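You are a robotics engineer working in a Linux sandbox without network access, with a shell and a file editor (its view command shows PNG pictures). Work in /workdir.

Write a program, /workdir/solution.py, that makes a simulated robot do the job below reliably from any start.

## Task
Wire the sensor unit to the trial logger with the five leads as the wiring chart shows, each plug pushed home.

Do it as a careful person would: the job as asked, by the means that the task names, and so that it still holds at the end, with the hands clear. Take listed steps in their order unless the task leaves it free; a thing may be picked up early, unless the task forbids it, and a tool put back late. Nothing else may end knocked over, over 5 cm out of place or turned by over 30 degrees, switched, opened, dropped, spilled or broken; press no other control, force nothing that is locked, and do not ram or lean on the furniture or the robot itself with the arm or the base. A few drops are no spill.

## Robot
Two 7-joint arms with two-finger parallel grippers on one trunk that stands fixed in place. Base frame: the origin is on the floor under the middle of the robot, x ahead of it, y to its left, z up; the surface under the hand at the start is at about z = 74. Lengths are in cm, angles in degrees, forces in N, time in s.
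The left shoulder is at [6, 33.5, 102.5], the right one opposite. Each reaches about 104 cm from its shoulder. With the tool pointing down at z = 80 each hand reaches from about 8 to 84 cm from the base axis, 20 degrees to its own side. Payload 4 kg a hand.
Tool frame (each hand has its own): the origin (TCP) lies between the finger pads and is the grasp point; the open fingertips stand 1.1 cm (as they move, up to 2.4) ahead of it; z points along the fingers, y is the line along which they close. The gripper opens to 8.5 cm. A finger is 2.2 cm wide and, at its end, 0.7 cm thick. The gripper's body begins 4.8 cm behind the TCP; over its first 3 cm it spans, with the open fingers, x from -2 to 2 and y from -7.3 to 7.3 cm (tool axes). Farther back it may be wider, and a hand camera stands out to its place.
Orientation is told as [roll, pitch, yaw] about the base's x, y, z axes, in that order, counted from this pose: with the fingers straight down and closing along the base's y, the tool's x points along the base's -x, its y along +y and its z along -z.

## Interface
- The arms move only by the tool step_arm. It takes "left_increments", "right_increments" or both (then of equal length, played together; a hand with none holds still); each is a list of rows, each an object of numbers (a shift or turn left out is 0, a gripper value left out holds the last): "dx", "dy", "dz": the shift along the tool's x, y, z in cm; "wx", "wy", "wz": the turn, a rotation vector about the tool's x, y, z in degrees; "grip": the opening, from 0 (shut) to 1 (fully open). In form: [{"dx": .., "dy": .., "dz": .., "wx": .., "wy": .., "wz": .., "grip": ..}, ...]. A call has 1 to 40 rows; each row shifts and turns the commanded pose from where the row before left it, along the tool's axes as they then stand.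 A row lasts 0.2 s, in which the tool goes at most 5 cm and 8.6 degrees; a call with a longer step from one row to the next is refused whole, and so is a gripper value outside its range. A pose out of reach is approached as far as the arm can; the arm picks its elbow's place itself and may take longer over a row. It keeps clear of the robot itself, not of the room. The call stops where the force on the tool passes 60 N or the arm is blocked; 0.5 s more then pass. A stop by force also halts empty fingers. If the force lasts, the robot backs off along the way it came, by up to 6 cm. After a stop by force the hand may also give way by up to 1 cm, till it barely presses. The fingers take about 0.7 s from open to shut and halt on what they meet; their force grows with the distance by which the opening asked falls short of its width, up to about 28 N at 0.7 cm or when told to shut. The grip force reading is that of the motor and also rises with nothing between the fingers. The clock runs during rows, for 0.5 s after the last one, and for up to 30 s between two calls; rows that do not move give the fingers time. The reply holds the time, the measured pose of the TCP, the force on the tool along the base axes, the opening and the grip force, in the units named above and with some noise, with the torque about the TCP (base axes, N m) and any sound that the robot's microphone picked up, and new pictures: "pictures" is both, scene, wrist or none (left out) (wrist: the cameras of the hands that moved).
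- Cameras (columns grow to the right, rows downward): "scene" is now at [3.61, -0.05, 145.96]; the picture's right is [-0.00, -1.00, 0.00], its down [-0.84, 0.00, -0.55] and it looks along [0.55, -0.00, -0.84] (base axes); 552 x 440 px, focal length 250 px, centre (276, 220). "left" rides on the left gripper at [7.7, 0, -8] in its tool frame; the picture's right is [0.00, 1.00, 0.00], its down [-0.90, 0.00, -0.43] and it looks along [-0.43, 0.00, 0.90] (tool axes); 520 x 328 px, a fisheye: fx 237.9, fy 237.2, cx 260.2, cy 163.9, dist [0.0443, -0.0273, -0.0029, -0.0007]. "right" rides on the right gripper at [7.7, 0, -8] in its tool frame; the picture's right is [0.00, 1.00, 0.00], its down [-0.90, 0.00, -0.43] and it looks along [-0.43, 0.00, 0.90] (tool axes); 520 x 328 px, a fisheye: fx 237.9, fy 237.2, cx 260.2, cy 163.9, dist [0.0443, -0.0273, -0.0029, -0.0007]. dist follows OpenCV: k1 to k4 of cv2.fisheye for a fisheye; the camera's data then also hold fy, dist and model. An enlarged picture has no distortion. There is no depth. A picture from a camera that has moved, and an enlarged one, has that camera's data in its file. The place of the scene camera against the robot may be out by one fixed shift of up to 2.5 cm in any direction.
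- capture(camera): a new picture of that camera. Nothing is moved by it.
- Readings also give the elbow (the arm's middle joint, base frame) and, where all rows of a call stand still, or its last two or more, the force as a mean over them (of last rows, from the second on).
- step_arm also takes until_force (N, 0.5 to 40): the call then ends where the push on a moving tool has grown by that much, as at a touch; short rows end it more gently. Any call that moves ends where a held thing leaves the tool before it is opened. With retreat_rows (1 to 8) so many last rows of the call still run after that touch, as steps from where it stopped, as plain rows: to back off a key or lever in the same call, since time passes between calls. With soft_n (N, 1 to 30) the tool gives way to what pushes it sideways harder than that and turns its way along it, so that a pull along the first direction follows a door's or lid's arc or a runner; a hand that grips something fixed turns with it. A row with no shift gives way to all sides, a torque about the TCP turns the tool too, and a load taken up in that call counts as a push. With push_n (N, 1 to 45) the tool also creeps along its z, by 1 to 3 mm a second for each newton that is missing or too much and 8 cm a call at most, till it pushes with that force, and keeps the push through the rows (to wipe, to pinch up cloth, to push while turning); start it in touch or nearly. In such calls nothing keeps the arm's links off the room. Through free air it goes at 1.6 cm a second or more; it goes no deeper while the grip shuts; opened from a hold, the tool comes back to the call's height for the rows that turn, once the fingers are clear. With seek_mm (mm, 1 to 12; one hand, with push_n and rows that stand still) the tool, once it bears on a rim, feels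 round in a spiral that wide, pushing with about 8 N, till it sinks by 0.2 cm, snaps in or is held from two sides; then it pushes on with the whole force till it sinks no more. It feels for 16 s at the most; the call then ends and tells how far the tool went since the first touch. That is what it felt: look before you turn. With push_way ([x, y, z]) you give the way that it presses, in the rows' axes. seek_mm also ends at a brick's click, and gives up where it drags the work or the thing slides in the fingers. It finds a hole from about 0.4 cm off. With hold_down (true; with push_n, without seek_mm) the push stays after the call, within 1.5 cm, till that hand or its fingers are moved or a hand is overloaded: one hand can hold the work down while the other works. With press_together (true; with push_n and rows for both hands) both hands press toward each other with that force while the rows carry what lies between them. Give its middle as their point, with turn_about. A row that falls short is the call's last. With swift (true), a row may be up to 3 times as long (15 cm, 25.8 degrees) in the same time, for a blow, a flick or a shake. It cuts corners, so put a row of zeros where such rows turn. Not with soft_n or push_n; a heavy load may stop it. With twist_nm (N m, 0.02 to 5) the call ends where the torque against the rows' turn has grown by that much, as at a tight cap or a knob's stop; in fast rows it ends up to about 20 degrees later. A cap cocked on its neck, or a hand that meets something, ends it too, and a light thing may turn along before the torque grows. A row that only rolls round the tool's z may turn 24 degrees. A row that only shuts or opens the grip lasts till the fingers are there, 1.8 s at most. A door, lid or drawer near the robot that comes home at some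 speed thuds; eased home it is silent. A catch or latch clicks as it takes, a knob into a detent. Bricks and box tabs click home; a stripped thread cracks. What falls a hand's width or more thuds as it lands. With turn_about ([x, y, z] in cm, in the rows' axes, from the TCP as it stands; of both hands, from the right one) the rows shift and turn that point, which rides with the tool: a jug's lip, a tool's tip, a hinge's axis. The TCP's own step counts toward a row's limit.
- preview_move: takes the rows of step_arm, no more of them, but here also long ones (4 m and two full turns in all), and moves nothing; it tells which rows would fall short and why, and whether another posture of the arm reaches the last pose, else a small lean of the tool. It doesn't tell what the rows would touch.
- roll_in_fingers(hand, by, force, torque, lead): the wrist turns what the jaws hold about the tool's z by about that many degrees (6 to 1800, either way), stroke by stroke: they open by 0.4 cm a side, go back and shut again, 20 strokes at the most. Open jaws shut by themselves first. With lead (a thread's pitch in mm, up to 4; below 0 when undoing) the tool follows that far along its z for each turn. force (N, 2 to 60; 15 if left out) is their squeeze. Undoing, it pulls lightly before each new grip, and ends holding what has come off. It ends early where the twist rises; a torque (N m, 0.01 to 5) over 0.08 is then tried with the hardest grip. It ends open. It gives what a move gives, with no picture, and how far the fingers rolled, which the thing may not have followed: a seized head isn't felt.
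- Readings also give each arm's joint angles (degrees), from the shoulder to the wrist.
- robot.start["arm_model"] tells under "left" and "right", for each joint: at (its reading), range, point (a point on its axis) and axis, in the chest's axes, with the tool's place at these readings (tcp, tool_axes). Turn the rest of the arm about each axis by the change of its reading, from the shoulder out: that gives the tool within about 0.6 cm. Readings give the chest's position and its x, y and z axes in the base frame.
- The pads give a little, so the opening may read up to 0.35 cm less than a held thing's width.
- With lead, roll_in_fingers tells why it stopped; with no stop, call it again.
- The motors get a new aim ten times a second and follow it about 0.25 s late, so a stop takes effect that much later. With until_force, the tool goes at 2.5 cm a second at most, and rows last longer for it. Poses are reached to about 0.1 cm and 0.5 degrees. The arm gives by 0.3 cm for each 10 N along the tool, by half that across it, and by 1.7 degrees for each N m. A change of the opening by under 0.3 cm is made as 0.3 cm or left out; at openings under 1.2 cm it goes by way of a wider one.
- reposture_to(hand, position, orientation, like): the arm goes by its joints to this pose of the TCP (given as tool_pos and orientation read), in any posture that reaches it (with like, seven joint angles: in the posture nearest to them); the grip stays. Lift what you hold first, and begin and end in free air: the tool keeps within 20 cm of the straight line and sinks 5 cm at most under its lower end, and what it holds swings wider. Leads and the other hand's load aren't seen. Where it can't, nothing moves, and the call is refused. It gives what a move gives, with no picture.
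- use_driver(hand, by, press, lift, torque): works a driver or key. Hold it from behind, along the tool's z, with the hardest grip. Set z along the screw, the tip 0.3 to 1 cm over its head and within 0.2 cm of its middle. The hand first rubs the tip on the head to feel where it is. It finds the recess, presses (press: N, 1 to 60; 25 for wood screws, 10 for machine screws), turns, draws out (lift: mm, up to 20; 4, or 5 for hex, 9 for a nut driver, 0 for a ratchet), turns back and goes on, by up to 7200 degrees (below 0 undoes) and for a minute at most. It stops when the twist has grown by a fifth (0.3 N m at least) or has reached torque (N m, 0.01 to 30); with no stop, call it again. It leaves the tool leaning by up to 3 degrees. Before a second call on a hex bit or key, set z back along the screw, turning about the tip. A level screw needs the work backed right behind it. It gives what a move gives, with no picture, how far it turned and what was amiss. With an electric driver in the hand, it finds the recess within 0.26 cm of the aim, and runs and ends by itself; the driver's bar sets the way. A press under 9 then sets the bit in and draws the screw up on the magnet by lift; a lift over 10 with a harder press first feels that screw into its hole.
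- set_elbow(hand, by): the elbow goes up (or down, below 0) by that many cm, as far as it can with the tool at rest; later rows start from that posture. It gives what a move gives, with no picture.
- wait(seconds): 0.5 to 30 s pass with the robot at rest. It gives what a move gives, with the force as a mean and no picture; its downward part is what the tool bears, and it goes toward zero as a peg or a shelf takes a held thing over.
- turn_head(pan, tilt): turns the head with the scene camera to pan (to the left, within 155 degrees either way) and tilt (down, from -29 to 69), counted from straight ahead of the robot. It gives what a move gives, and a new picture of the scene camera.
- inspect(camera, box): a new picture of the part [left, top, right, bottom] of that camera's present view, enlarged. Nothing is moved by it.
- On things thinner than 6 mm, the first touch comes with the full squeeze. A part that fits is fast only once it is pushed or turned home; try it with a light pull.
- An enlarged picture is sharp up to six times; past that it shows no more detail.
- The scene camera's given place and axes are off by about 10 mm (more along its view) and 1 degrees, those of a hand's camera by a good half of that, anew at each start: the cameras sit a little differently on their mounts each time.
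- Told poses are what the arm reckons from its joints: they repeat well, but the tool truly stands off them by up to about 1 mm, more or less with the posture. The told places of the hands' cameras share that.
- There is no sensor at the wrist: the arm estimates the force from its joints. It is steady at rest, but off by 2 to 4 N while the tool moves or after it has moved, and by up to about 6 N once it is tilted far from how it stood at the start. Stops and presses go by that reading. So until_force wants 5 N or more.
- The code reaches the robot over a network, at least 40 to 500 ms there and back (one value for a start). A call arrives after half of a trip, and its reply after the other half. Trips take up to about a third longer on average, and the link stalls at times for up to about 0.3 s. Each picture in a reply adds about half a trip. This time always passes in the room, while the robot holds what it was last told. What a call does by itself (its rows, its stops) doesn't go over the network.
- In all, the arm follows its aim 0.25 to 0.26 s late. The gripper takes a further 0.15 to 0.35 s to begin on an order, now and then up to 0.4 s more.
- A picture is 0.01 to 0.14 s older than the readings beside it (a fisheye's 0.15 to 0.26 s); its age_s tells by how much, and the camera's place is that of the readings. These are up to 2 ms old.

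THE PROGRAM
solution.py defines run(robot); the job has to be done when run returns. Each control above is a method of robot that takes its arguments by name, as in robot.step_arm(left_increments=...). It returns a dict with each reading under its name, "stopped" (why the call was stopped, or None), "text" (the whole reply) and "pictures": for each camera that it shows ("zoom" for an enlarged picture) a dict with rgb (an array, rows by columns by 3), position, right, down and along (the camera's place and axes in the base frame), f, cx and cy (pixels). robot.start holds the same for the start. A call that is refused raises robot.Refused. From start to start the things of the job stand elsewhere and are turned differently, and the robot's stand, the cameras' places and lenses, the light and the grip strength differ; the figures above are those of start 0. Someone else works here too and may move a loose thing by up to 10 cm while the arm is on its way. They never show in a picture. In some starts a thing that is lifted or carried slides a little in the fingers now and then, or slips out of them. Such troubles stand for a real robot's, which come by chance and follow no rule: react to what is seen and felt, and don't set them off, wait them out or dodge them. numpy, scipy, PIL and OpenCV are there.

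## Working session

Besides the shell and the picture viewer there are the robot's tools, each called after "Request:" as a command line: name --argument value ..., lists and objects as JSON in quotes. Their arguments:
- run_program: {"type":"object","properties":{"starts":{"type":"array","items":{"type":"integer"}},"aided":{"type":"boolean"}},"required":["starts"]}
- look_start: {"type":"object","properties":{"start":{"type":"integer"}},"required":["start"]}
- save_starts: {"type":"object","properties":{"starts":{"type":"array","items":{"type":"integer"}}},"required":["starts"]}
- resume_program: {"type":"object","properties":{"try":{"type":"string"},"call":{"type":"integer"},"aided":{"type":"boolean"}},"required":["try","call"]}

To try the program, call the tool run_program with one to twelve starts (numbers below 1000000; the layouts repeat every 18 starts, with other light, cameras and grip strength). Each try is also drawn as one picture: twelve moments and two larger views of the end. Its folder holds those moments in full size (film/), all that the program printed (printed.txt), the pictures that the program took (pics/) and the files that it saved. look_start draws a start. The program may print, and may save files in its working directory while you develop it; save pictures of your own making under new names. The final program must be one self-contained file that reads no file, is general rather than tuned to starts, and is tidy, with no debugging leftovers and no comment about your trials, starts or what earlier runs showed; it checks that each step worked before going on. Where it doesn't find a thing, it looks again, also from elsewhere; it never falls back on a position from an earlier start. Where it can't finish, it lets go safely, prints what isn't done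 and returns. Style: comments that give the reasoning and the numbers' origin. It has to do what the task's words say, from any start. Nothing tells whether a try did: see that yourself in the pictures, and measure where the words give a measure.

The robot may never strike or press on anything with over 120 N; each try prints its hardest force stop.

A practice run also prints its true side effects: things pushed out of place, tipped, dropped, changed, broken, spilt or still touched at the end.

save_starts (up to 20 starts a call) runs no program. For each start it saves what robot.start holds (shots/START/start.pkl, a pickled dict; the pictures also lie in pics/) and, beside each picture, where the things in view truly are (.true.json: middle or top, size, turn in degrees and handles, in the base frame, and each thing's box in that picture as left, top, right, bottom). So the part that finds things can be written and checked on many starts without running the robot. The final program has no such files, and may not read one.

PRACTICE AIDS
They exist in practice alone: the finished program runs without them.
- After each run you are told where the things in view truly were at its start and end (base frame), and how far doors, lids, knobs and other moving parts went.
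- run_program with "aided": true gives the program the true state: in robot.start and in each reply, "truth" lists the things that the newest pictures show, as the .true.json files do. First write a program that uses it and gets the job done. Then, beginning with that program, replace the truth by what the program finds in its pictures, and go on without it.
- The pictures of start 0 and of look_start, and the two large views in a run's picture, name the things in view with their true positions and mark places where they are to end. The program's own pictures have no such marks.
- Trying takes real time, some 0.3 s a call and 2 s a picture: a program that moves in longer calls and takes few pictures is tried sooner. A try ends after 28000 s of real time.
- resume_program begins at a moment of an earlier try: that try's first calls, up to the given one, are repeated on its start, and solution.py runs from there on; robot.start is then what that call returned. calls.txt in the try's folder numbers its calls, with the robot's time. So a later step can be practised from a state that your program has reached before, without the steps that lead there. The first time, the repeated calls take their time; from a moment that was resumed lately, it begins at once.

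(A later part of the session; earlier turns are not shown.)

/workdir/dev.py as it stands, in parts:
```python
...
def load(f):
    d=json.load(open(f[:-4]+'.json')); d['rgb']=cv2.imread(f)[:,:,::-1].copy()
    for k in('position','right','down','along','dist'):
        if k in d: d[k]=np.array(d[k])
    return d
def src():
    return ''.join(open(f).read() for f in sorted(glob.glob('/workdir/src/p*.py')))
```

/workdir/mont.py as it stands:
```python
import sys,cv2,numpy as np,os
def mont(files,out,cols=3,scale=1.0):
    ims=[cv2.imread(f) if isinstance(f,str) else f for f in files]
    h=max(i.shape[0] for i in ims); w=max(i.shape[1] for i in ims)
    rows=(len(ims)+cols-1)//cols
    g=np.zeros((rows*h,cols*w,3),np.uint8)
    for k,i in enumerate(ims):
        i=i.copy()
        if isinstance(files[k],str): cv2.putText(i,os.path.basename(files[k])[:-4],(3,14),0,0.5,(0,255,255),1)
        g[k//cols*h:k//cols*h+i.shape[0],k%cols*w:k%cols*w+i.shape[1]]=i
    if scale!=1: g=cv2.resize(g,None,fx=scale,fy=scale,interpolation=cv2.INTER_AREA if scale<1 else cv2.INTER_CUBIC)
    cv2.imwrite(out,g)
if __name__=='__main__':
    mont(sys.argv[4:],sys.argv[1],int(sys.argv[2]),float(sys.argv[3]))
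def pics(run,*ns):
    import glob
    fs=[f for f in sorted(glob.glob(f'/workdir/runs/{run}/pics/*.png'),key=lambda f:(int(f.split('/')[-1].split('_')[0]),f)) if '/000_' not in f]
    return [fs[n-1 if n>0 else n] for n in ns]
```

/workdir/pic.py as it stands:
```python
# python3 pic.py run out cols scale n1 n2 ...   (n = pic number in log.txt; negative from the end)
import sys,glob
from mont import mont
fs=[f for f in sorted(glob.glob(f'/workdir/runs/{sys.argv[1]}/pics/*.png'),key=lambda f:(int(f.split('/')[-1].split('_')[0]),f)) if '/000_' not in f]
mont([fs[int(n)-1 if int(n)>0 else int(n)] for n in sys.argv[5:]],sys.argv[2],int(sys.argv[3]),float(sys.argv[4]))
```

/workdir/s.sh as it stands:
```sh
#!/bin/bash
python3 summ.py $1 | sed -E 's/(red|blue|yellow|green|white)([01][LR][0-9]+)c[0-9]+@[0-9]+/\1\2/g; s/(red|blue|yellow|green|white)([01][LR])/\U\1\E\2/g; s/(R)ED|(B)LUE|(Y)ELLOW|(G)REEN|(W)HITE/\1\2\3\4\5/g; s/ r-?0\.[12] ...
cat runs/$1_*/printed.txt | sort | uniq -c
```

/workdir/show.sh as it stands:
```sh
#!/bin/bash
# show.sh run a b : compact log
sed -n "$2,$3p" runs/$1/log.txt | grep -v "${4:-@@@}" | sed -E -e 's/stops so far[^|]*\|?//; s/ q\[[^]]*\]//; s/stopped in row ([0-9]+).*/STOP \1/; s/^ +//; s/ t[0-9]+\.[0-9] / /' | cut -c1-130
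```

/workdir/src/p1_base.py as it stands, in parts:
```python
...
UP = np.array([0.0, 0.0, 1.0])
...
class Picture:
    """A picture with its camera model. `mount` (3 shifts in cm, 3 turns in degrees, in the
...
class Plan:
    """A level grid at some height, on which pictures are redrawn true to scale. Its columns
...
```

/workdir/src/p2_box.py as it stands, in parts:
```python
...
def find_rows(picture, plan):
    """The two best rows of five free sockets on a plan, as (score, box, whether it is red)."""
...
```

Request:
run_program --starts '[12600,16428,24305,25210,26111,27013,27916,28817,29700,30618,31506,32408]' --aided false

```text
start 12600: the program ran to its end; ended at 957 s after 494 calls; force stops 0; side effects: none; picture: runs/031_start12600/film.png
truly, at the start (base frame, cm): red lead middle [47.8, -4.7, 74.3]; red plug middle [54.2, 19.1, 74.7], turned 151.0 degrees; red plug middle [45.8, -29.5, 74.7], turned -3.0 degrees; blue lead middle [55.8, -4.4, 74.3]; blue plug middle [60.9, 19.9, 74.7], turned 169.0 degrees; blue plug middle [51.1, -28.8, 74.7], turned -11.0 degrees; yellow lead middle [46.7, 15.3, 74.3]; yellow plug middle [51.2, 39.6, 74.7], turned 169.0 degrees; yellow plug middle [42.9, -9.2, 74.7], turned -8.0 degrees; green lead middle [56.7, 8.0, 74.4]; green plug middle [55.6, 32.9, 74.7], turned -177.0 degrees; green plug middle [59.3, -16.7, 74.7], turned 8.0 degrees; white lead middle [48.0, 6.0, 74.5]; white plug middle [46.9, 30.4, 74.7], turned -175.0 degrees; white plug middle [44.1, -18.3, 74.7], turned -10.0 degrees; trial logger middle [70.8, -7.8, 76.4], turned -104.0 degrees
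truly, at the end (base frame, cm): red lead middle [76.9, 11.0, 88.0]; red plug middle [71.9, 25.1, 79.4], turned 40.0 degrees; red plug middle [71.8, -4.0, 79.4], turned 165.0 degrees; blue lead middle [73.8, 7.5, 82.8]; blue plug middle [71.8, 21.1, 79.4], turned -129.0 degrees; blue plug middle [72.8, -0.1, 79.4], turned 164.0 degrees; yellow lead middle [76.4, 1.3, 86.5]; yellow plug middle [71.6, 17.1, 79.4], turned -1.0 degrees; yellow plug middle [69.9, -11.7, 79.4], turned 130.0 degrees; green lead middle [74.5, -0.1, 88.8]; green plug middle [71.5, 13.1, 79.4], turned 32.0 degrees; green plug middle [68.9, -15.6, 79.4], turned 177.0 degrees; white lead middle [78.7, -1.3, 85.9]; white plug middle [71.4, 9.1, 79.4], turned 7.0 degrees; white plug middle [70.8, -7.9, 79.4], turned 143.0 degrees

start 16428: the program ran to its end; ended at 810 s after 490 calls; force stops 0; side effects: none; picture: runs/031_start16428/film.png
truly, at the start (base frame, cm): red lead middle [35.5, 10.5, 74.3]; red plug middle [37.0, 35.4, 74.7], turned 174.0 degrees; red plug middle [34.9, -14.4, 74.7], turned -1.0 degrees; blue lead middle [44.9, 18.6, 74.3]; blue plug middle [45.2, 43.5, 74.7], turned 179.0 degrees; blue plug middle [44.7, -6.3, 74.7], turned 0.0 degrees; yellow lead middle [33.3, 24.6, 74.3]; yellow plug middle [38.2, 49.0, 74.7], turned 168.0 degrees; yellow plug middle [28.5, 0.2, 74.7], turned -11.0 degrees; green lead middle [41.0, 9.6, 74.3]; green plug middle [42.5, 34.4, 74.7], turned 176.0 degrees; green plug middle [39.6, -15.3, 74.7], turned -3.0 degrees; white lead middle [28.4, 13.6, 74.3]; white plug middle [30.3, 38.4, 74.7], turned 175.0 degrees; white plug middle [26.6, -11.2, 74.7], turned -4.0 degrees; trial logger middle [56.5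, 1.7, 76.4], turned -106.0 degrees
truly, at the end (base frame, cm): red lead middle [62.3, 21.0, 88.2]; red plug middle [57.2, 34.7, 79.4], turned 12.0 degrees; red plug middle [57.6, 5.6, 79.4], turned 166.0 degrees; blue lead middle [63.6, 19.0, 89.6]; blue plug middle [56.9, 30.7, 79.4], turned -21.0 degrees; blue plug middle [58.8, 9.4, 79.4], turned 118.0 degrees; yellow lead middle [55.8, 14.2, 81.5]; yellow plug middle [56.6, 26.7, 79.4], turned 19.0 degrees; yellow plug middle [55.4, -2.1, 79.4], turned -166.0 degrees; green lead middle [60.2, 9.3, 88.2]; green plug middle [56.3, 22.7, 79.4], turned 28.0 degrees; green plug middle [54.3, -6.0, 79.4], turned 160.0 degrees; white lead middle [63.2, 13.1, 87.0]; white plug middle [56.0, 18.7, 79.4], turned 29.0 degrees; white plug middle [56.5, 1.7, 79.4], turned 173.0 degrees; sensor unit middle [56.6, 26.7, 76.4], turned -94.0 degrees

start 24305: the program ran to its end; ended at 895 s after 511 calls; force stops 0; side effects: none; picture: runs/031_start24305/film.png
truly, at the start (base frame, cm): red lead middle [36.1, 11.9, 74.3]; red plug middle [34.8, 36.7, 74.7], turned 4.0 degrees; red plug middle [36.1, -13.0, 74.7], turned 5.0 degrees; blue lead middle [45.0, 14.1, 74.3]; blue plug middle [44.5, 39.0, 74.7], turned -179.0 degrees; blue plug middle [45.5, -10.8, 74.7], turned 2.0 degrees; yellow lead middle [26.6, 3.1, 74.3]; yellow plug middle [27.1, 28.0, 74.7], turned 178.0 degrees; yellow plug middle [26.1, -21.8, 74.7], turned -1.0 degrees; green lead middle [48.3, 5.0, 74.3]; green plug middle [47.5, 29.9, 74.7], turned -179.0 degrees; green plug middle [49.1, -19.9, 74.7], turned 2.0 degrees; white lead middle [34.0, 0.7, 74.3]; white plug middle [34.2, 25.5, 74.7], turned 179.0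 degrees; white plug middle [33.9, -24.2, 74.7], turned 0.0 degrees; trial logger middle [56.4, -2.8, 76.4], turned -88.0 degrees
truly, at the end (base frame, cm): red lead middle [61.2, 16.5, 88.2]; red plug middle [56.7, 31.1, 79.4], turned 44.0 degrees; red plug middle [56.2, 1.2, 79.4], turned -175.0 degrees; blue lead middle [62.1, 14.6, 86.8]; blue plug middle [56.4, 27.1, 79.4], turned 7.0 degrees; blue plug middle [56.1, 5.2, 79.4], turned 124.0 degrees; yellow lead middle [61.1, 9.8, 87.6]; yellow plug middle [56.0, 23.1, 79.4], turned 24.0 degrees; yellow plug middle [56.5, -6.8, 79.4], turned -167.0 degrees; green lead middle [61.0, 3.6, 87.7]; green plug middle [55.6, 19.2, 79.4], turned -4.0 degrees; green plug middle [56.6, -10.8, 79.4], turned 138.0 degrees; white lead middle [63.0, 8.6, 87.2]; white plug middle [55.3, 15.2, 79.4], turned -14.0 degrees; white plug middle [56.4, -2.8, 79.4], turned -173.0 degrees; sensor unit middle [56.0, 23.1, 76.4], turned -95.0 degrees

start 25210: the program ran to its end; ended at 912 s after 455 calls; force stops 0; side effects: none; picture: runs/031_start25210/film.png
truly, at the start (base frame, cm): red lead middle [53.6, -12.0, 74.4]; red plug middle [46.9, 11.8, 74.7], turned 12.0 degrees; red plug middle [57.1, -36.6, 74.7], turned -175.0 degrees; blue lead middle [51.1, -10.1, 74.3]; blue plug middle [57.2, 13.6, 74.7], turned 169.0 degrees; blue plug middle [47.8, -33.9, 74.7], turned 8.0 degrees; yellow lead middle [36.0, -10.8, 74.3]; yellow plug middle [34.5, 14.1, 74.7], turned -177.0 degrees; yellow plug middle [37.6, -35.6, 74.7], turned 4.0 degrees; green lead middle [50.0, 2.2, 74.5]; green plug middle [54.3, 26.3, 74.7], turned -5.0 degrees; green plug middle [51.4, -21.4, 74.7], turned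 -148.0 degrees; white lead middle [44.2, 5.8, 74.3]; white plug middle [44.1, 30.7, 74.7], turned 180.0 degrees; white plug middle [44.3, -19.1, 74.7], turned 1.0 degrees; trial logger middle [68.2, -13.0, 76.4], turned -94.0 degrees
truly, at the end (base frame, cm): red lead middle [69.7, 3.0, 84.2]; red plug middle [71.4, 20.1, 79.4], turned 157.0 degrees; red plug middle [68.4, -9.0, 79.4], turned 167.0 degrees; blue lead middle [75.4, 4.3, 88.1]; blue plug middle [70.3, 16.3, 79.4], turned -95.0 degrees; blue plug middle [68.7, -5.0, 79.4], turned 169.0 degrees; yellow lead middle [74.0, -2.0, 87.5]; yellow plug middle [69.2, 12.4, 79.4], turned 11.0 degrees; yellow plug middle [67.9, -17.0, 79.4], turned -174.0 degrees; green lead middle [73.0, -6.9, 87.8]; green plug middle [68.1, 8.6, 79.4], turned -3.0 degrees; green plug middle [67.7, -21.0, 79.4], turned 148.0 degrees; white lead middle [75.1, -3.1, 84.7]; white plug middle [67.0, 4.7, 79.4], turned -22.0 degrees; white plug middle [68.2, -13.0, 79.4], turned 169.0 degrees
Setback: the two boxes were not found.
Setback: the two boxes were not found.

start 26111: the program ran to its end; ended at 887 s after 470 calls; force stops 0; side effects: none; picture: runs/031_start26111/film.png
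truly, at the start (base frame, cm): red lead middle [42.1, -5.2, 74.3]; red plug middle [36.1, 18.6, 74.7], turned -167.0 degrees; red plug middle [41.4, -29.6, 74.7], turned -14.0 degrees; blue lead middle [47.0, 9.8, 74.3]; blue plug middle [46.5, 34.7, 74.7], turned -179.0 degrees; blue plug middle [47.6, -15.1, 74.7], turned 2.0 degrees; yellow lead middle [30.8, 8.3, 74.3]; yellow plug middle [35.6, 32.2, 74.7], turned 177.0 degrees; yellow plug middle [25.3, -15.5, 74.7], turned -4.0 degrees; green lead middle [41.1, 3.5, 74.4]; green plug middle [39.8, 26.7, 74.7], turned 26.0 degrees; green plug middle [38.1, -20.6, 74.7], turned -176.0 degrees; white lead middle [29.7, 6.7, 74.4]; white plug middle [30.6, 31.0, 74.7], turned 158.0 degrees; white plug middle [29.4, -17.9, 74.7], turned -13.0 degrees; trial logger middle [56.5, -6.8, 76.4], turned -85.0 degrees
truly, at the end (base frame, cm): red lead middle [56.3, 10.5, 83.5]; red plug middle [56.5, 25.6, 79.4], turned -68.0 degrees; red plug middle [56.1, -2.8, 79.4], turned 178.0 degrees; blue lead middle [55.7, 15.5, 84.2]; blue plug middle [56.1, 21.6, 79.4], turned 38.0 degrees; blue plug middle [55.8, 1.1, 79.4], turned 178.0 degrees; yellow lead middle [60.9, 2.9, 89.1]; yellow plug middle [56.8, -10.8, 79.4], turned 156.0 degrees; green lead middle [60.6, -0.7, 89.3]; green plug middle [57.1, -14.8, 79.4], turned 159.0 degrees; white lead middle [62.9, 2.0, 87.3]; white plug middle [56.5, -6.8, 79.4], turned -161.0 degrees

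start 27013: the program ran to its end; ended at 822 s after 487 calls; force stops 0; side effects: none; picture: runs/031_start27013/film.png
truly, at the start (base frame, cm): red lead middle [47.1, 0.1, 74.3]; red plug middle [45.1, 24.9, 74.7], turned -176.0 degrees; red plug middle [49.2, -24.7, 74.7], turned 5.0 degrees; blue lead middle [56.2, 9.2, 74.3]; blue plug middle [55.7, 34.2, 74.7], turned 1.0 degrees; blue plug middle [55.8, -15.7, 74.7], turned 178.0 degrees; yellow lead middle [35.0, 16.6, 74.3]; yellow plug middle [34.6, 41.5, 74.7], turned -180.0 degrees; yellow plug middle [35.5, -8.3, 74.7], turned 1.0 degrees; green lead middle [54.6, 0.2, 74.3]; green plug middle [49.9, 24.7, 74.7], turned -169.0 degrees; green plug middle [59.6, -24.2, 74.7], turned 12.0 degrees; white lead middle [40.4, 16.7, 74.3]; white plug middle [40.5, 41.6, 74.7], turned 179.0 degrees; white plug middle [40.3, -8.2, 74.7], turned 0.0 degrees; sensor unit middle [65.8, 22.6, 76.4], turned -84.0 degrees
truly, at the end (base frame, cm): red lead middle [70.3, 17.4, 86.8]; red plug middle [65.0, 30.6, 79.4], turned 55.0 degrees; red plug middle [65.0, 1.5, 79.4], turned 176.0 degrees; blue lead middle [67.1, 16.3, 84.4]; blue plug middle [65.4, 26.6, 79.4], turned 17.0 degrees; blue plug middle [65.0, 5.5, 79.4], turned 171.0 degrees; yellow lead middle [71.3, 7.8, 86.8]; yellow plug middle [65.8, 22.6, 79.4], turned -2.0 degrees; yellow plug middle [65.0, -6.5, 79.4], turned -168.0 degrees; green lead middle [65.8, 3.1, 84.8]; green plug middle [66.3, 18.7, 79.4], turned 2.0 degrees; green plug middle [65.0, -10.5, 79.4], turned 133.0 degrees; white lead middle [73.3, 4.5, 86.4]; white plug middle [66.7, 14.7, 79.4], turned 2.0 degrees; white plug middle [65.0, -2.5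, 79.4], turned 157.0 degrees

start 27916: the program ran to its end; ended at 741 s after 444 calls; force stops 0; side effects: none; picture: runs/031_start27916/film.png
truly, at the start (base frame, cm): red lead middle [46.7, -4.5, 74.3]; red plug middle [44.3, 20.3, 74.7], turned -175.0 degrees; red plug middle [49.2, -29.2, 74.7], turned 6.0 degrees; blue lead middle [55.6, 5.4, 74.3]; blue plug middle [56.7, 30.3, 74.7], turned 177.0 degrees; blue plug middle [54.6, -19.5, 74.7], turned -2.0 degrees; yellow lead middle [34.2, 7.3, 74.3]; yellow plug middle [34.4, 32.2, 74.7], turned 179.0 degrees; yellow plug middle [34.0, -17.6, 74.7], turned 0.0 degrees; green lead middle [50.4, 6.5, 74.3]; green plug middle [50.8, 31.4, 74.7], turned 179.0 degrees; green plug middle [50.1, -18.4, 74.7], turned 0.0 degrees; white lead middle [38.7, -0.1, 74.3]; white plug middle [39.7, 24.8, 74.7], turned 177.0 degrees; white plug middle [37.7, -25.0, 74.7], turned -2.0 degrees; trial logger middle [65.6, -8.6, 76.4], turned -77.0 degrees
truly, at the end (base frame, cm): red lead middle [66.6, 10.0, 84.4]; red plug middle [65.1, 25.1, 79.4], turned -55.0 degrees; red plug middle [64.7, -4.7, 79.4], turned -161.0 degrees; blue lead middle [65.6, 13.6, 83.5]; blue plug middle [65.4, 21.1, 79.4], turned 36.0 degrees; blue plug middle [63.8, -0.8, 79.4], turned -170.0 degrees; yellow lead middle [72.4, 2.9, 85.5]; yellow plug middle [65.7, 17.1, 79.4], turned -4.0 degrees; yellow plug middle [66.4, -12.5, 79.4], turned -176.0 degrees; green lead middle [66.1, -2.3, 83.7]; green plug middle [66.0, 13.1, 79.4], turned 4.0 degrees; green plug middle [67.3, -16.4, 79.4], turned 150.0 degrees; white lead middle [71.5, 4.3, 86.2]; white plug middle [66.3, 9.1, 79.4], turned 12.0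 degrees; white plug middle [65.6, -8.6, 79.4], turned -166.0 degrees

start 28817: the program ran to its end; ended at 771 s after 468 calls; force stops 0; side effects: none; picture: runs/031_start28817/film.png
truly, at the start (base frame, cm): red lead middle [46.3, -2.2, 74.3]; red plug middle [47.0, 22.7, 74.7], turned 178.0 degrees; red plug middle [45.6, -27.0, 74.7], turned -1.0 degrees; blue lead middle [55.3, -5.4, 74.3]; blue plug middle [54.3, 19.5, 74.7], turned -178.0 degrees; blue plug middle [56.4, -30.3, 74.7], turned 3.0 degrees; yellow lead middle [35.2, -6.3, 74.3]; yellow plug middle [35.2, 18.6, 74.7], turned 180.0 degrees; yellow plug middle [35.3, -31.2, 74.7], turned 1.0 degrees; green lead middle [48.7, -11.6, 74.3]; green plug middle [48.2, 13.3, 74.7], turned -179.0 degrees; green plug middle [49.3, -36.5, 74.7], turned 2.0 degrees; white lead middle [40.2, -8.1, 74.3]; white plug middle [40.8, 16.8, 74.7], turned 178.0 degrees; white plug middle [39.6, -33.0, 74.7], turned -1.0 degrees; sensor unit middle [63.0, 7.7, 76.4], turned -89.0 degrees
truly, at the end (base frame, cm): red lead middle [65.0, -0.5, 83.0]; red plug middle [62.8, 15.7, 79.4], turned -4.0 degrees; red plug middle [65.0, -13.5, 79.4], turned 137.0 degrees; blue lead middle [64.2, 2.4, 83.6]; blue plug middle [62.9, 11.7, 79.4], turned 43.0 degrees; blue plug middle [65.0, -9.5, 79.4], turned 179.0 degrees; yellow lead middle [69.8, -6.9, 85.6]; yellow plug middle [65.0, -21.5, 79.4], turned -165.0 degrees; green lead middle [69.6, -11.1, 87.4]; green plug middle [65.0, -25.5, 79.4], turned 149.0 degrees; white lead middle [71.4, -10.3, 85.3]; white plug middle [63.1, -0.3, 79.4], turned 1.0 degrees; white plug middle [65.0, -17.5, 79.4], turned 136.0 degrees

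start 29700: the program ran to its end; ended at 809 s after 480 calls; force stops 0; side effects: none; picture: runs/031_start29700/film.png
truly, at the start (base frame, cm): red lead middle [47.8, -4.7, 74.3]; red plug middle [54.2, 19.1, 74.7], turned 151.0 degrees; red plug middle [45.8, -29.5, 74.7], turned -3.0 degrees; blue lead middle [55.8, -4.4, 74.3]; blue plug middle [60.9, 19.9, 74.7], turned 169.0 degrees; blue plug middle [51.1, -28.8, 74.7], turned -11.0 degrees; yellow lead middle [46.7, 15.3, 74.3]; yellow plug middle [51.2, 39.6, 74.7], turned 169.0 degrees; yellow plug middle [42.9, -9.2, 74.7], turned -8.0 degrees; green lead middle [56.7, 8.0, 74.4]; green plug middle [55.6, 32.9, 74.7], turned -177.0 degrees; green plug middle [59.3, -16.7, 74.7], turned 8.0 degrees; white lead middle [48.0, 6.0, 74.5]; white plug middle [46.9, 30.4, 74.7], turned -175.0 degrees; white plug middle [44.1, -18.3, 74.7], turned -10.0 degrees; trial logger middle [70.8, -7.8, 76.4], turned -104.0 degrees
truly, at the end (base frame, cm): red lead middle [75.8, 11.4, 89.2]; red plug middle [71.9, 25.1, 79.4], turned 27.0 degrees; red plug middle [71.8, -4.0, 79.4], turned 173.0 degrees; blue lead middle [77.0, 7.6, 85.6]; blue plug middle [71.8, 21.1, 79.4], turned 6.0 degrees; blue plug middle [72.7, -0.1, 79.4], turned 105.0 degrees; yellow lead middle [76.4, 1.2, 86.4]; yellow plug middle [71.6, 17.1, 79.4], turned 5.0 degrees; yellow plug middle [69.9, -11.7, 79.4], turned 121.0 degrees; green lead middle [75.2, 0.0, 88.0]; green plug middle [71.5, 13.1, 79.4], turned 37.0 degrees; green plug middle [68.9, -15.6, 79.4], turned 175.0 degrees; white lead middle [78.9, -0.1, 85.4]; white plug middle [71.4, 9.1, 79.4], turned 7.0 degrees; white plug middle [70.8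, -7.9, 79.4], turned 149.0 degrees
Setback: the fingers came down on something.

start 30618: the program ran to its end; ended at 813 s after 493 calls; force stops 0; side effects: none; picture: runs/031_start30618/film.png
truly, at the start (base frame, cm): red lead middle [47.8, -4.7, 74.3]; red plug middle [54.2, 19.1, 74.7], turned 151.0 degrees; red plug middle [45.8, -29.5, 74.7], turned -3.0 degrees; blue lead middle [55.8, -4.4, 74.3]; blue plug middle [60.9, 19.9, 74.7], turned 169.0 degrees; blue plug middle [51.1, -28.8, 74.7], turned -11.0 degrees; yellow lead middle [46.7, 15.3, 74.3]; yellow plug middle [51.2, 39.6, 74.7], turned 169.0 degrees; yellow plug middle [42.9, -9.2, 74.7], turned -8.0 degrees; green lead middle [56.7, 8.0, 74.4]; green plug middle [55.6, 32.9, 74.7], turned -177.0 degrees; green plug middle [59.3, -16.7, 74.7], turned 8.0 degrees; white lead middle [48.0, 6.0, 74.5]; white plug middle [46.9, 30.4, 74.7], turned -175.0 degrees; white plug middle [44.1, -18.3, 74.7], turned -10.0 degrees; sensor unit middle [71.6, 17.1, 76.4], turned -92.0 degrees
truly, at the end (base frame, cm): red lead middle [77.0, 10.8, 87.9]; red plug middle [71.9, 25.1, 79.4], turned 25.0 degrees; red plug middle [71.8, -4.0, 79.4], turned 170.0 degrees; blue lead middle [74.4, 7.6, 83.2]; blue plug middle [71.8, 21.1, 79.4], turned 4.0 degrees; blue plug middle [72.8, -0.1, 79.4], turned 106.0 degrees; yellow lead middle [76.4, 1.2, 86.2]; yellow plug middle [71.6, 17.1, 79.4], turned 2.0 degrees; yellow plug middle [69.9, -11.7, 79.4], turned 125.0 degrees; green lead middle [74.7, -0.1, 88.7]; green plug middle [71.5, 13.1, 79.4], turned 42.0 degrees; green plug middle [68.9, -15.6, 79.4], turned 174.0 degrees; white lead middle [78.6, -1.5, 85.4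]; white plug middle [71.4, 9.1, 79.4], turned 10.0 degrees; white plug middle [70.8, -7.9, 79.4], turned 139.0 degrees

start 31506: the program ran to its end; ended at 1076 s after 521 calls; force stops 0; side effects: none; picture: runs/031_start31506/film.png
truly, at the start (base frame, cm): red lead middle [44.9, -5.0, 74.3]; red plug middle [45.5, 19.7, 74.7], turned 0.0 degrees; red plug middle [43.1, -29.7, 74.7], turned 178.0 degrees; blue lead middle [56.0, -2.2, 74.3]; blue plug middle [55.2, 22.7, 74.7], turned -179.0 degrees; blue plug middle [56.9, -27.1, 74.7], turned 2.0 degrees; yellow lead middle [36.8, 6.0, 74.3]; yellow plug middle [37.2, 30.9, 74.7], turned 179.0 degrees; yellow plug middle [36.5, -18.9, 74.7], turned 0.0 degrees; green lead middle [61.6, 15.5, 74.3]; green plug middle [65.0, 40.2, 74.7], turned 169.0 degrees; green plug middle [58.1, -9.2, 74.7], turned -6.0 degrees; white lead middle [45.3, 6.2, 74.3]; white plug middle [41.3, 30.8, 74.7], turned -173.0 degrees; white plug middle [48.3, -18.5, 74.7], turned 1.0 degrees; sensor unit middle [65.1, 18.2, 76.5], turned -90.0 degrees
truly, at the end (base frame, cm): red lead middle [69.8, 13.1, 89.3]; red plug middle [65.1, 26.2, 79.4], turned 47.0 degrees; red plug middle [67.1, -2.9, 79.4], turned -175.0 degrees; blue lead middle [67.5, 9.3, 83.9]; blue plug middle [65.1, 22.2, 79.4], turned -63.0 degrees; blue plug middle [67.0, 1.1, 79.4], turned 177.0 degrees; yellow lead middle [70.8, 3.4, 89.0]; yellow plug middle [65.1, 18.2, 79.4], turned -9.0 degrees; yellow plug middle [67.3, -10.9, 79.4], turned 167.0 degrees; green lead middle [65.2, 2.0, 83.7]; green plug middle [65.1, 14.2, 79.4], turned -20.0 degrees; green plug middle [67.4, -14.9, 79.4], turned -58.0 degrees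; white lead middle [73.0, 2.0, 88.7]; white plug middle [65.2, 10.2, 79.4], turned -10.0 degrees; white plug middle [67.2, -6.9, 79.4], turned -173.0 degrees

start 32408: the program ran to its end; ended at 921 s after 510 calls; force stops 0; side effects: none; picture: runs/031_start32408/film.png
truly, at the start (base frame, cm): red lead middle [46.1, -6.6, 74.3]; red plug middle [42.3, 18.0, 74.7], turned 1.0 degrees; red plug middle [49.2, -31.4, 74.7], turned -173.0 degrees; blue lead middle [58.1, -1.5, 74.2]; blue plug middle [54.6, 23.2, 74.7], turned -172.0 degrees; blue plug middle [61.8, -26.1, 75.0], turned 53.0 degrees; yellow lead middle [31.9, 2.7, 74.3]; yellow plug middle [31.2, 27.6, 74.7], turned -179.0 degrees; yellow plug middle [32.7, -22.2, 74.7], turned 2.0 degrees; green lead middle [50.3, 14.2, 74.3]; green plug middle [48.3, 39.0, 74.7], turned -176.0 degrees; green plug middle [52.4, -10.6, 74.7], turned 5.0 degrees; white lead middle [43.5, 13.9, 74.3]; white plug middle [43.5, 38.8, 74.7], turned 180.0 degrees; white plug middle [43.5, -10.9, 74.7], turned 0.0 degrees; sensor unit middle [62.7, 16.4, 76.4], turned -89.0 degrees
truly, at the end (base frame, cm): red lead middle [68.7, 9.5, 85.7]; red plug middle [62.6, 24.4, 79.4], turned 7.0 degrees; red plug middle [62.9, -5.5, 79.4], turned 171.0 degrees; blue lead middle [65.1, 6.8, 83.1]; blue plug middle [62.6, 20.4, 79.4], turned -124.0 degrees; blue plug middle [63.0, -1.5, 79.4], turned -178.0 degrees; yellow lead middle [68.1, 0.6, 86.0]; yellow plug middle [62.7, 16.4, 79.4], turned -8.0 degrees; yellow plug middle [62.6, -13.5, 79.4], turned 134.0 degrees; green lead middle [66.3, -0.5, 87.0]; green plug middle [62.8, 12.4, 79.4], turned -3.0 degrees; green plug middle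 [62.4, -17.5, 79.4], turned -103.0 degrees; white lead middle [69.1, 2.3, 84.8]; white plug middle [62.9, 8.4, 79.4], turned -4.0 degrees; white plug middle [62.7, -9.5, 79.4], turned -113.0 degrees
```

```bash
cd /workdir; python3 - <<'E'
import glob
from mont import *
fs=[]
for r in ('031_start26111','031_start28817','030_start20240'):
    f=sorted(glob.glob(f'runs/{r}/pics/*.png'),key=lambda f:(int(f.split('/')[-1].split('_')[0]),f))
    fs+=f[-2:]
mont(fs,'v/a.png',2,1.0)
E
./show.sh 031_start25210 1 45; ./s.sh 031
```

```text
#1 step l [36.02,44.97,106.19] o-0.2,-0.1 F[-1.1,0.4,-0.5] w8.51/0.0 
#2 step r [36.0,-44.96,99.53] o-0.2,0.0 F[0.0,-0.6,2.0] w8.51/0.0 
>> rest [right]
#3 repo r [64.31,-30.95,123.25] o20.6,-96.7 F[-3.6,1.3,6.5] w8.51/0.1 
#4 repo r [48.76,-58.72,105.67] o33.5,78.3 F[0.4,-0.7,4.9] w8.51/0.1 
#5 repo r [42.0,-54.02,102.0] o28.1,64.9 F[-0.1,-1.3,2.6] w8.51/0.0 
>> rest [left]
#6 repo l [63.16,63.52,118.1] o22.0,105.4 F[1.4,-0.1,0.3] w8.51/0.0 
#7 repo l [57.74,82.42,118.33] o46.2,144.9 F[0.3,1.5,-1.9] w8.51/0.1 
#8 repo l [41.99,53.99,102.04] o28.0,-64.9 F[-2.0,-0.3,0.3] w8.51/0.1 
>> survey [0 52]
#9 turn_head  pic1
>> find_boxes []
#10 inspect scene pic2
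#11 inspect scene pic3
!! find_boxes the two boxes were not found
!! survey the two boxes were not found
>> survey [0 52]
#12 turn_head  pic4
>> find_boxes []
#13 inspect scene pic5
#14 inspect scene pic6
!! find_boxes the two boxes were not found
!! survey the two boxes were not found
>> survey [8 47]
#15 turn_head  pic7
>> find_boxes []
#16 inspect scene pic8
#17 inspect scene pic9
= solve_sightings [[0.0,0.0,0.0,0.0,0.0,0.0] [<box [67.1, 12.91, 78.76] -104.7>] 2.41]
= refine_box None
= solve_sightings [[0.0,0.0,0.0,0.0,0.0,0.0] [<box [66.29, -10.9, 78.76] -92.4>] 2.48]
= refine_box None
#18 step l [41.99,54.02,102.04] o28.0,-64.9 F[-2.0,-0.2,0.1] w8.51/0.1 
>> calibrate_hand [left 0]
#19 repo l [63.89,10.17,86.78] o30.1,-139.9 F[0.0,-1.3,-0.5] w8.51/0.1 
#21 capture left pic10
= solve_sightings [[-0.07,0.04,-0.03,-0.1,0.1,0.05] [<box [69.0, 12.33, 78.76] -106.1>] 0.08]
#22 repo l [66.59,13.75,90.38] o-5.2,-29.9 F[-1.0,-0.2,0.0] w8.51/0.1 
#24 capture left pic11
= solve_sightings [[0.05,-0.16,-0.03,-0.05,0.28,0.13] [<box [69.19, 12.41, 78.76] -106.0>] 0.07]
#25 repo l [65.74,12.08,86.26] o-25.0,5.0 F[-1.0,0.1,0.3] w8.51/0.0 
#27 capture left pic12
= solve_sightings [[0.15,-0.24,-0.07,0.19,0.54,0.17] [<box [69.19, 12.39, 78.8] -105.9>] 0.07]
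#28 repo l [68.99,11.8,94.55] o15.2,-109.8 F[-2.1,-0.1,1.2] w8.51/0.1 
12600 t=953 sh-w@77 W0L50 sh-w@174 W1L50 Y0L50 Y1L50 R1R50 R0L40 sh-g@528 G1R50 G0R50 sh-b@684 sh-b@713 B1R50 B0L40 r-0.41 REVISIT@875 r-0.30 
16428 t=809 W1R40 sh-w@139 W0R50 sh-y@242 Y0R50 Y1L50 R1R40 R0L50 sh-g@530 G1R50 G0R50 sh-b@698 B0L50 B1L50 REVISIT@869 
24305 t=892 Y1R50 sh-y@138 Y0R50 W1R50 sh-w@305 W0R50 R1R40 R0R50 sh-b@533 B0R50 B1L50 sh-g@693 sh-g@722 G0R50 G1L50 REVISIT@897 
25210 t=908 [find_boxes the two boxes were not found@15] [find_boxes the two boxes were not found@22] Y1R50 Y0R50 W0L50 W1L50 G0L50 G1L50 R1R50 R0R50 sh-b@604 sh-b@633 B1R50 nosnap RAKE@708 B0R50 
26111 t=884 W0R50 W1L50 Y0L60 Y1L50 G0R40 G1L40 R1R50 R0R50 sh-b@593 sh-b@622 B1R50 B0R50 REVISIT@778 r0.53 REVISIT@813 r-0.42 
27013 t=820 Y0L60 sh-y@138 Y1L50 W0L50 W1L50 R1R50 R0L50 sh-b@490 sh-b@520 B1L50 B0L50 sh-g@675 G0L50 G1L40 REVISIT@830 r-0.33 REVISIT@874 r-0.36 
27916 t=740 Y0L50 sh-y@139 Y1L50 W1R50 sh-w@302 W0R50 R1R50 R0R50 G0L50 G1L50 sh-b@653 B1R50 B0L50 
28817 t=769 Y0L50 sh-y@139 Y1R50 W0L50 W1R50 R0L50 sh-r@422 R1L50 G0R50 G1R40 sh-b@641 sh-b@670 B1R50 B0R40 r1.11 REVISIT@825 
29700 t=806 REF@46 sh-w@78 W0L50 sh-w@175 [take the fingers came down on something@185] sh-w@205 W1L50 Y0L50 Y1L50 R1R50 R0L40 sh-g@567 G1R50 G0R50 sh-b@722 B0L50 B1L50 
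30618 t=811 sh-w@77 W0L50 sh-w@173 W1L50 Y0L50 Y1L50 R1R50 R0L40 sh-g@528 G1R50 G0R50 sh-b@683 B0L50 B1L50 r-0.41 REVISIT@847 REVISIT@899 r-0.44 
31506 t=1072 sh-g@74 TIP_BOX@86 sh-g@128 TIP_BOX@140 Y0L50 sh-y@243 Y1L50 W0L50 W1L50 R1R50 R0L40 G0L40 sh-g@657 G1L50 sh-b@752 B1R50 B0L50 r-0.37 REVISIT@916 
32408 t=918 sh-b@74 TIP_BOX@86 Y0L60 Y1L50 R1R50 sh-r@320 R0R50 W0L50 W1L40 sh-g@545 G0L50 G1L50 sh-b@700 sh-b@729 B1R50 B0R50 REVISIT@887 
      1 Setback: the fingers came down on something.
      2 Setback: the two boxes were not found.
```

View /workdir/v/a.png

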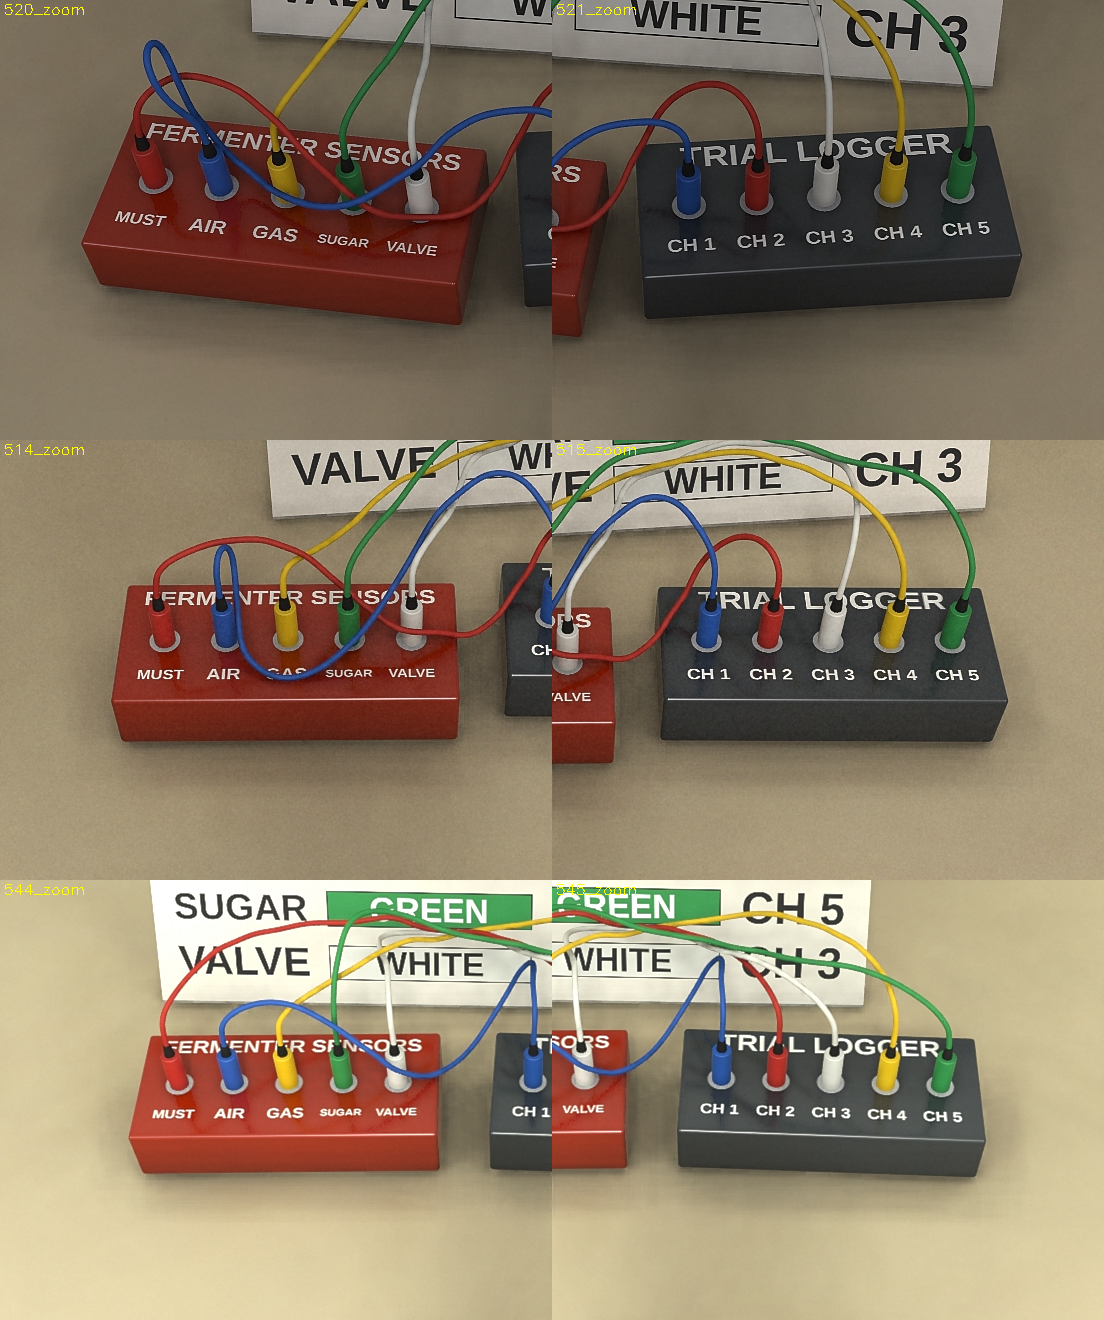

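```bash
cd /workdir; cat dev.py | head -40; cat > t_find.py <<'E'
from dev import *
from mont import *
exec(src())
import sys,time
for run in sys.argv[1:]:
    fs=[f for f in sorted(glob.glob(f'runs/{run}/pics/*.png'),key=lambda f:(int(f.split('/')[-1].split('_')[0]),f)) if '/000_' not in f]
    whole,close=[Picture(load(f),np.zeros(6)) for f in fs[1:3]]
    rows=find_rows(whole, Plan([65, 0, 78.8], -90, (55, 30), 0.2))
    out=[]
    for rise in (-3,-1.5,0,1.5,3):
        w=find_rows(whole, Plan([65, 0, 78.8+rise], -90, (55, 30), 0.2))
        t=time.time()
        r=find_rows(close, Plan((rows[0][1].middle + rows[1][1].middle) / 2+rise*UP, -90, (36, 20), 0.15))
        out.append(f"{rise}: {w[0][0]:.2f},{w[1][0]:.2f}|{r[0][0]:.2f},{r[1][0]:.2f}")
    print(run,'  '.join(out),round(time.time()-t,2))
E
python3 t_find.py $(cd runs; ls -d 031* 030* 025*); python3 pic.py 031_start25210 v/a.png 3 1 2 3 9
```

```text
import json,glob,cv2,numpy as np,os,pickle
def load(f):
    d=json.load(open(f[:-4]+'.json')); d['rgb']=cv2.imread(f)[:,:,::-1].copy()
    for k in('position','right','down','along','dist'):
        if k in d: d[k]=np.array(d[k])
    return d
def src():
    return ''.join(open(f).read() for f in sorted(glob.glob('/workdir/src/p*.py')))
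025_start10817 -3: 0.73,0.69|0.88,0.75  -1.5: 0.93,0.75|1.06,0.78  0: 0.92,0.67|0.99,0.70  1.5: 0.68,0.47|0.71,0.42  3: 0.35,0.26|0.39,0.25 0.48
025_start11705 -3: 0.99,0.78|1.06,0.78  -1.5: 0.89,0.74|0.93,0.73  0: 0.63,0.57|0.61,0.57  1.5: 0.37,0.34|0.31,0.31  3: 0.25,0.21|0.23,0.18 0.41
025_start1801 -3: 0.94,0.77|1.00,0.80  -1.5: 0.86,0.78|0.91,0.78  0: 0.63,0.61|0.62,0.61  1.5: 0.39,0.37|0.36,0.31  3: 0.24,0.24|0.22,0.21 0.4
025_start2704 -3: 0.70,0.49|0.76,0.50  -1.5: 0.91,0.73|1.11,0.77  0: 0.99,0.82|1.14,0.83  1.5: 0.85,0.72|0.96,0.72  3: 0.56,0.49|0.58,0.48 0.45
025_start3606 -3: 0.66,0.51|0.74,0.49  -1.5: 0.92,0.71|1.04,0.77  0: 0.97,0.80|1.11,0.83  1.5: 0.90,0.71|0.93,0.71  3: 0.57,0.48|0.58,0.44 0.42
025_start4508 -3: 0.95,0.72|1.02,0.73  -1.5: 1.05,0.79|1.13,0.79  0: 0.94,0.70|0.97,0.72  1.5: 0.66,0.50|0.65,0.50  3: 0.38,0.30|0.32,0.28 0.35
025_start5409 -3: 1.06,0.76|1.10,0.78  -1.5: 0.88,0.71|0.87,0.70  0: 0.56,0.51|0.51,0.49  1.5: 0.33,0.31|0.29,0.27  3: 0.25,0.21|0.22,0.20 0.36
025_start6310 -3: 0.87,0.77|1.13,0.85  -1.5: 0.73,0.71|0.93,0.77  0: 0.54,0.44|0.54,0.52  1.5: 0.34,0.27|0.32,0.29  3: 0.21,0.19|0.24,0.21 0.4
025_start7211 -3: 0.72,0.50|0.86,0.54  -1.5: 0.87,0.67|1.05,0.74  0: 0.86,0.71|1.04,0.77  1.5: 0.72,0.62|0.80,0.66  3: 0.44,0.41|0.43,0.40 0.46
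025_start8113 -3: 0.89,0.75|1.03,0.75  -1.5: 1.00,0.82|1.14,0.80  0: 0.94,0.70|1.04,0.67  1.5: 0.68,0.44|0.65,0.42  3: 0.38,0.25|0.34,0.24 0.4
025_start9015 -3: 0.94,0.80|0.98,0.78  -1.5: 1.00,0.77|1.07,0.75  0: 0.91,0.61|0.92,0.57  1.5: 0.63,0.38|0.60,0.34  3: 0.33,0.23|0.36,0.20 0.34
025_start9916 -3: 0.64,0.55|0.74,0.67  -1.5: 0.76,0.72|1.00,0.80  0: 0.89,0.66|1.11,0.72  1.5: 0.78,0.50|0.97,0.49  3: 0.46,0.30|0.61,0.28 0.37
030_start12600 -3: 0.60,0.50|0.79,0.61  -1.5: 0.78,0.63|1.07,0.78  0: 0.78,0.67|1.07,0.81  1.5: 0.59,0.59|0.86,0.65  3: 0.37,0.36|0.47,0.40 0.41
030_start13556 -3: 0.49,0.33|0.40,0.31  -1.5: 0.75,0.58|0.70,0.50  0: 0.92,0.85|0.91,0.83  1.5: 1.05,0.78|1.11,0.77  3: 1.03,0.56|1.05,0.53 0.45
030_start14511 -3: 1.05,0.76|1.04,0.74  -1.5: 1.09,0.79|1.13,0.75  0: 0.96,0.69|0.95,0.67  1.5: 0.64,0.47|0.57,0.42  3: 0.35,0.25|0.33,0.20 0.36
030_start15469 -3: 0.59,0.47|0.69,0.51  -1.5: 0.79,0.65|1.01,0.72  0: 0.89,0.71|1.10,0.77  1.5: 0.83,0.62|0.96,0.64  3: 0.54,0.43|0.62,0.40 0.4
030_start16428 -3: 0.89,0.71|1.08,0.80  -1.5: 0.79,0.70|0.91,0.73  0: 0.55,0.51|0.56,0.55  1.5: 0.34,0.32|0.30,0.30  3: 0.24,0.21|0.23,0.19 0.38
030_start17384 -3: 0.81,0.69|1.09,0.80  -1.5: 0.75,0.66|1.02,0.72  0: 0.50,0.49|0.73,0.50  1.5: 0.32,0.27|0.41,0.28  3: 0.21,0.20|0.27,0.18 0.38
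030_start18328 -3: 0.54,0.43|0.58,0.47  -1.5: 0.79,0.66|0.95,0.72  0: 0.92,0.76|1.11,0.84  1.5: 0.90,0.73|1.04,0.75  3: 0.62,0.53|0.69,0.51 0.36
030_start19284 -3: 0.64,0.60|0.66,0.58  -1.5: 0.92,0.77|1.00,0.78  0: 0.98,0.80|1.08,0.79  1.5: 0.93,0.67|0.97,0.63  3: 0.65,0.43|0.59,0.36 0.34
030_start20240 -3: 0.58,0.57|0.67,0.59  -1.5: 0.81,0.72|0.97,0.77  0: 0.89,0.75|1.08,0.79  1.5: 0.83,0.64|1.00,0.64  3: 0.57,0.37|0.62,0.36 0.45
030_start21201 -3: 0.71,0.60|0.83,0.69  -1.5: 0.88,0.72|1.04,0.79  0: 0.88,0.71|1.04,0.74  1.5: 0.71,0.54|0.82,0.53  3: 0.42,0.29|0.45,0.29 0.42
030_start22141 -3: 0.88,0.76|1.02,0.79  -1.5: 0.85,0.73|1.00,0.75  0: 0.70,0.61|0.75,0.59  1.5: 0.42,0.38|0.40,0.33  3: 0.26,0.22|0.25,0.20 0.36
030_start23103 -3: 0.75,0.69|0.90,0.75  -1.5: 0.86,0.74|1.04,0.78  0: 0.87,0.64|1.00,0.67  1.5: 0.65,0.46|0.74,0.41  3: 0.38,0.27|0.36,0.25 0.38
031_start12600 -3: 0.60,0.50|0.79,0.61  -1.5: 0.78,0.63|1.07,0.78  0: 0.78,0.67|1.07,0.81  1.5: 0.59,0.59|0.86,0.65  3: 0.37,0.36|0.47,0.40 0.39
031_start16428 -3: 0.89,0.70|1.08,0.80  -1.5: 0.79,0.69|0.91,0.74  0: 0.55,0.51|0.56,0.55  1.5: 0.35,0.32|0.31,0.30  3: 0.24,0.21|0.23,0.19 0.37
031_start24305 -3: 0.97,0.75|1.03,0.74  -1.5: 0.92,0.76|1.00,0.76  0: 0.73,0.62|0.76,0.62  1.5: 0.49,0.42|0.42,0.37  3: 0.27,0.23|0.24,0.19 0.33
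031_start25210 -3: 0.77,0.66|0.99,0.68  -1.5: 0.52,0.41|0.68,0.40  0: 0.33,0.26|0.35,0.23  1.5: 0.22,0.20|0.26,0.17  3: 0.19,0.16|0.20,0.13 0.37
031_start26111 -3: 1.03,0.76|1.07,0.77  -1.5: 1.01,0.72|1.06,0.73  0: 0.85,0.55|0.83,0.55  1.5: 0.56,0.35|0.50,0.29  3: 0.33,0.22|0.27,0.21 0.39
031_start27013 -3: 0.24,0.20|0.28,0.23  -1.5: 0.43,0.39|0.45,0.39  0: 0.67,0.62|0.86,0.69  1.5: 0.84,0.75|1.10,0.80  3: 0.84,0.72|1.09,0.72 0.4
031_start27916 -3: 0.84,0.72|1.03,0.78  -1.5: 0.90,0.76|1.02,0.78  0: 0.81,0.68|0.85,0.69  1.5: 0.51,0.47|0.50,0.42  3: 0.32,0.26|0.28,0.23 0.37
031_start28817 -3: 0.90,0.76|0.99,0.73  -1.5: 1.02,0.81|1.10,0.83  0: 0.95,0.75|0.95,0.74  1.5: 0.67,0.52|0.62,0.48  3: 0.35,0.30|0.31,0.27 0.38
031_start29700 -3: 0.78,0.64|1.10,0.79  -1.5: 0.77,0.70|1.05,0.84  0: 0.64,0.58|0.84,0.73  1.5: 0.45,0.36|0.48,0.45  3: 0.26,0.22|0.29,0.25 0.35
031_start30618 -3: 0.52,0.34|0.55,0.36  -1.5: 0.76,0.57|0.97,0.64  0: 0.92,0.71|1.14,0.82  1.5: 0.88,0.74|1.08,0.81  3: 0.67,0.65|0.79,0.66 0.43
031_start31506 -3: 0.56,0.45|0.55,0.51  -1.5: 0.78,0.78|0.89,0.79  0: 0.97,0.84|1.09,0.83  1.5: 0.98,0.73|1.09,0.72  3: 0.75,0.48|0.81,0.43 0.46
031_start32408 -3: 1.05,0.78|1.11,0.77  -1.5: 1.04,0.83|1.05,0.79  0: 0.83,0.68|0.83,0.65  1.5: 0.49,0.43|0.45,0.41  3: 0.31,0.24|0.27,0.24 0.52
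```

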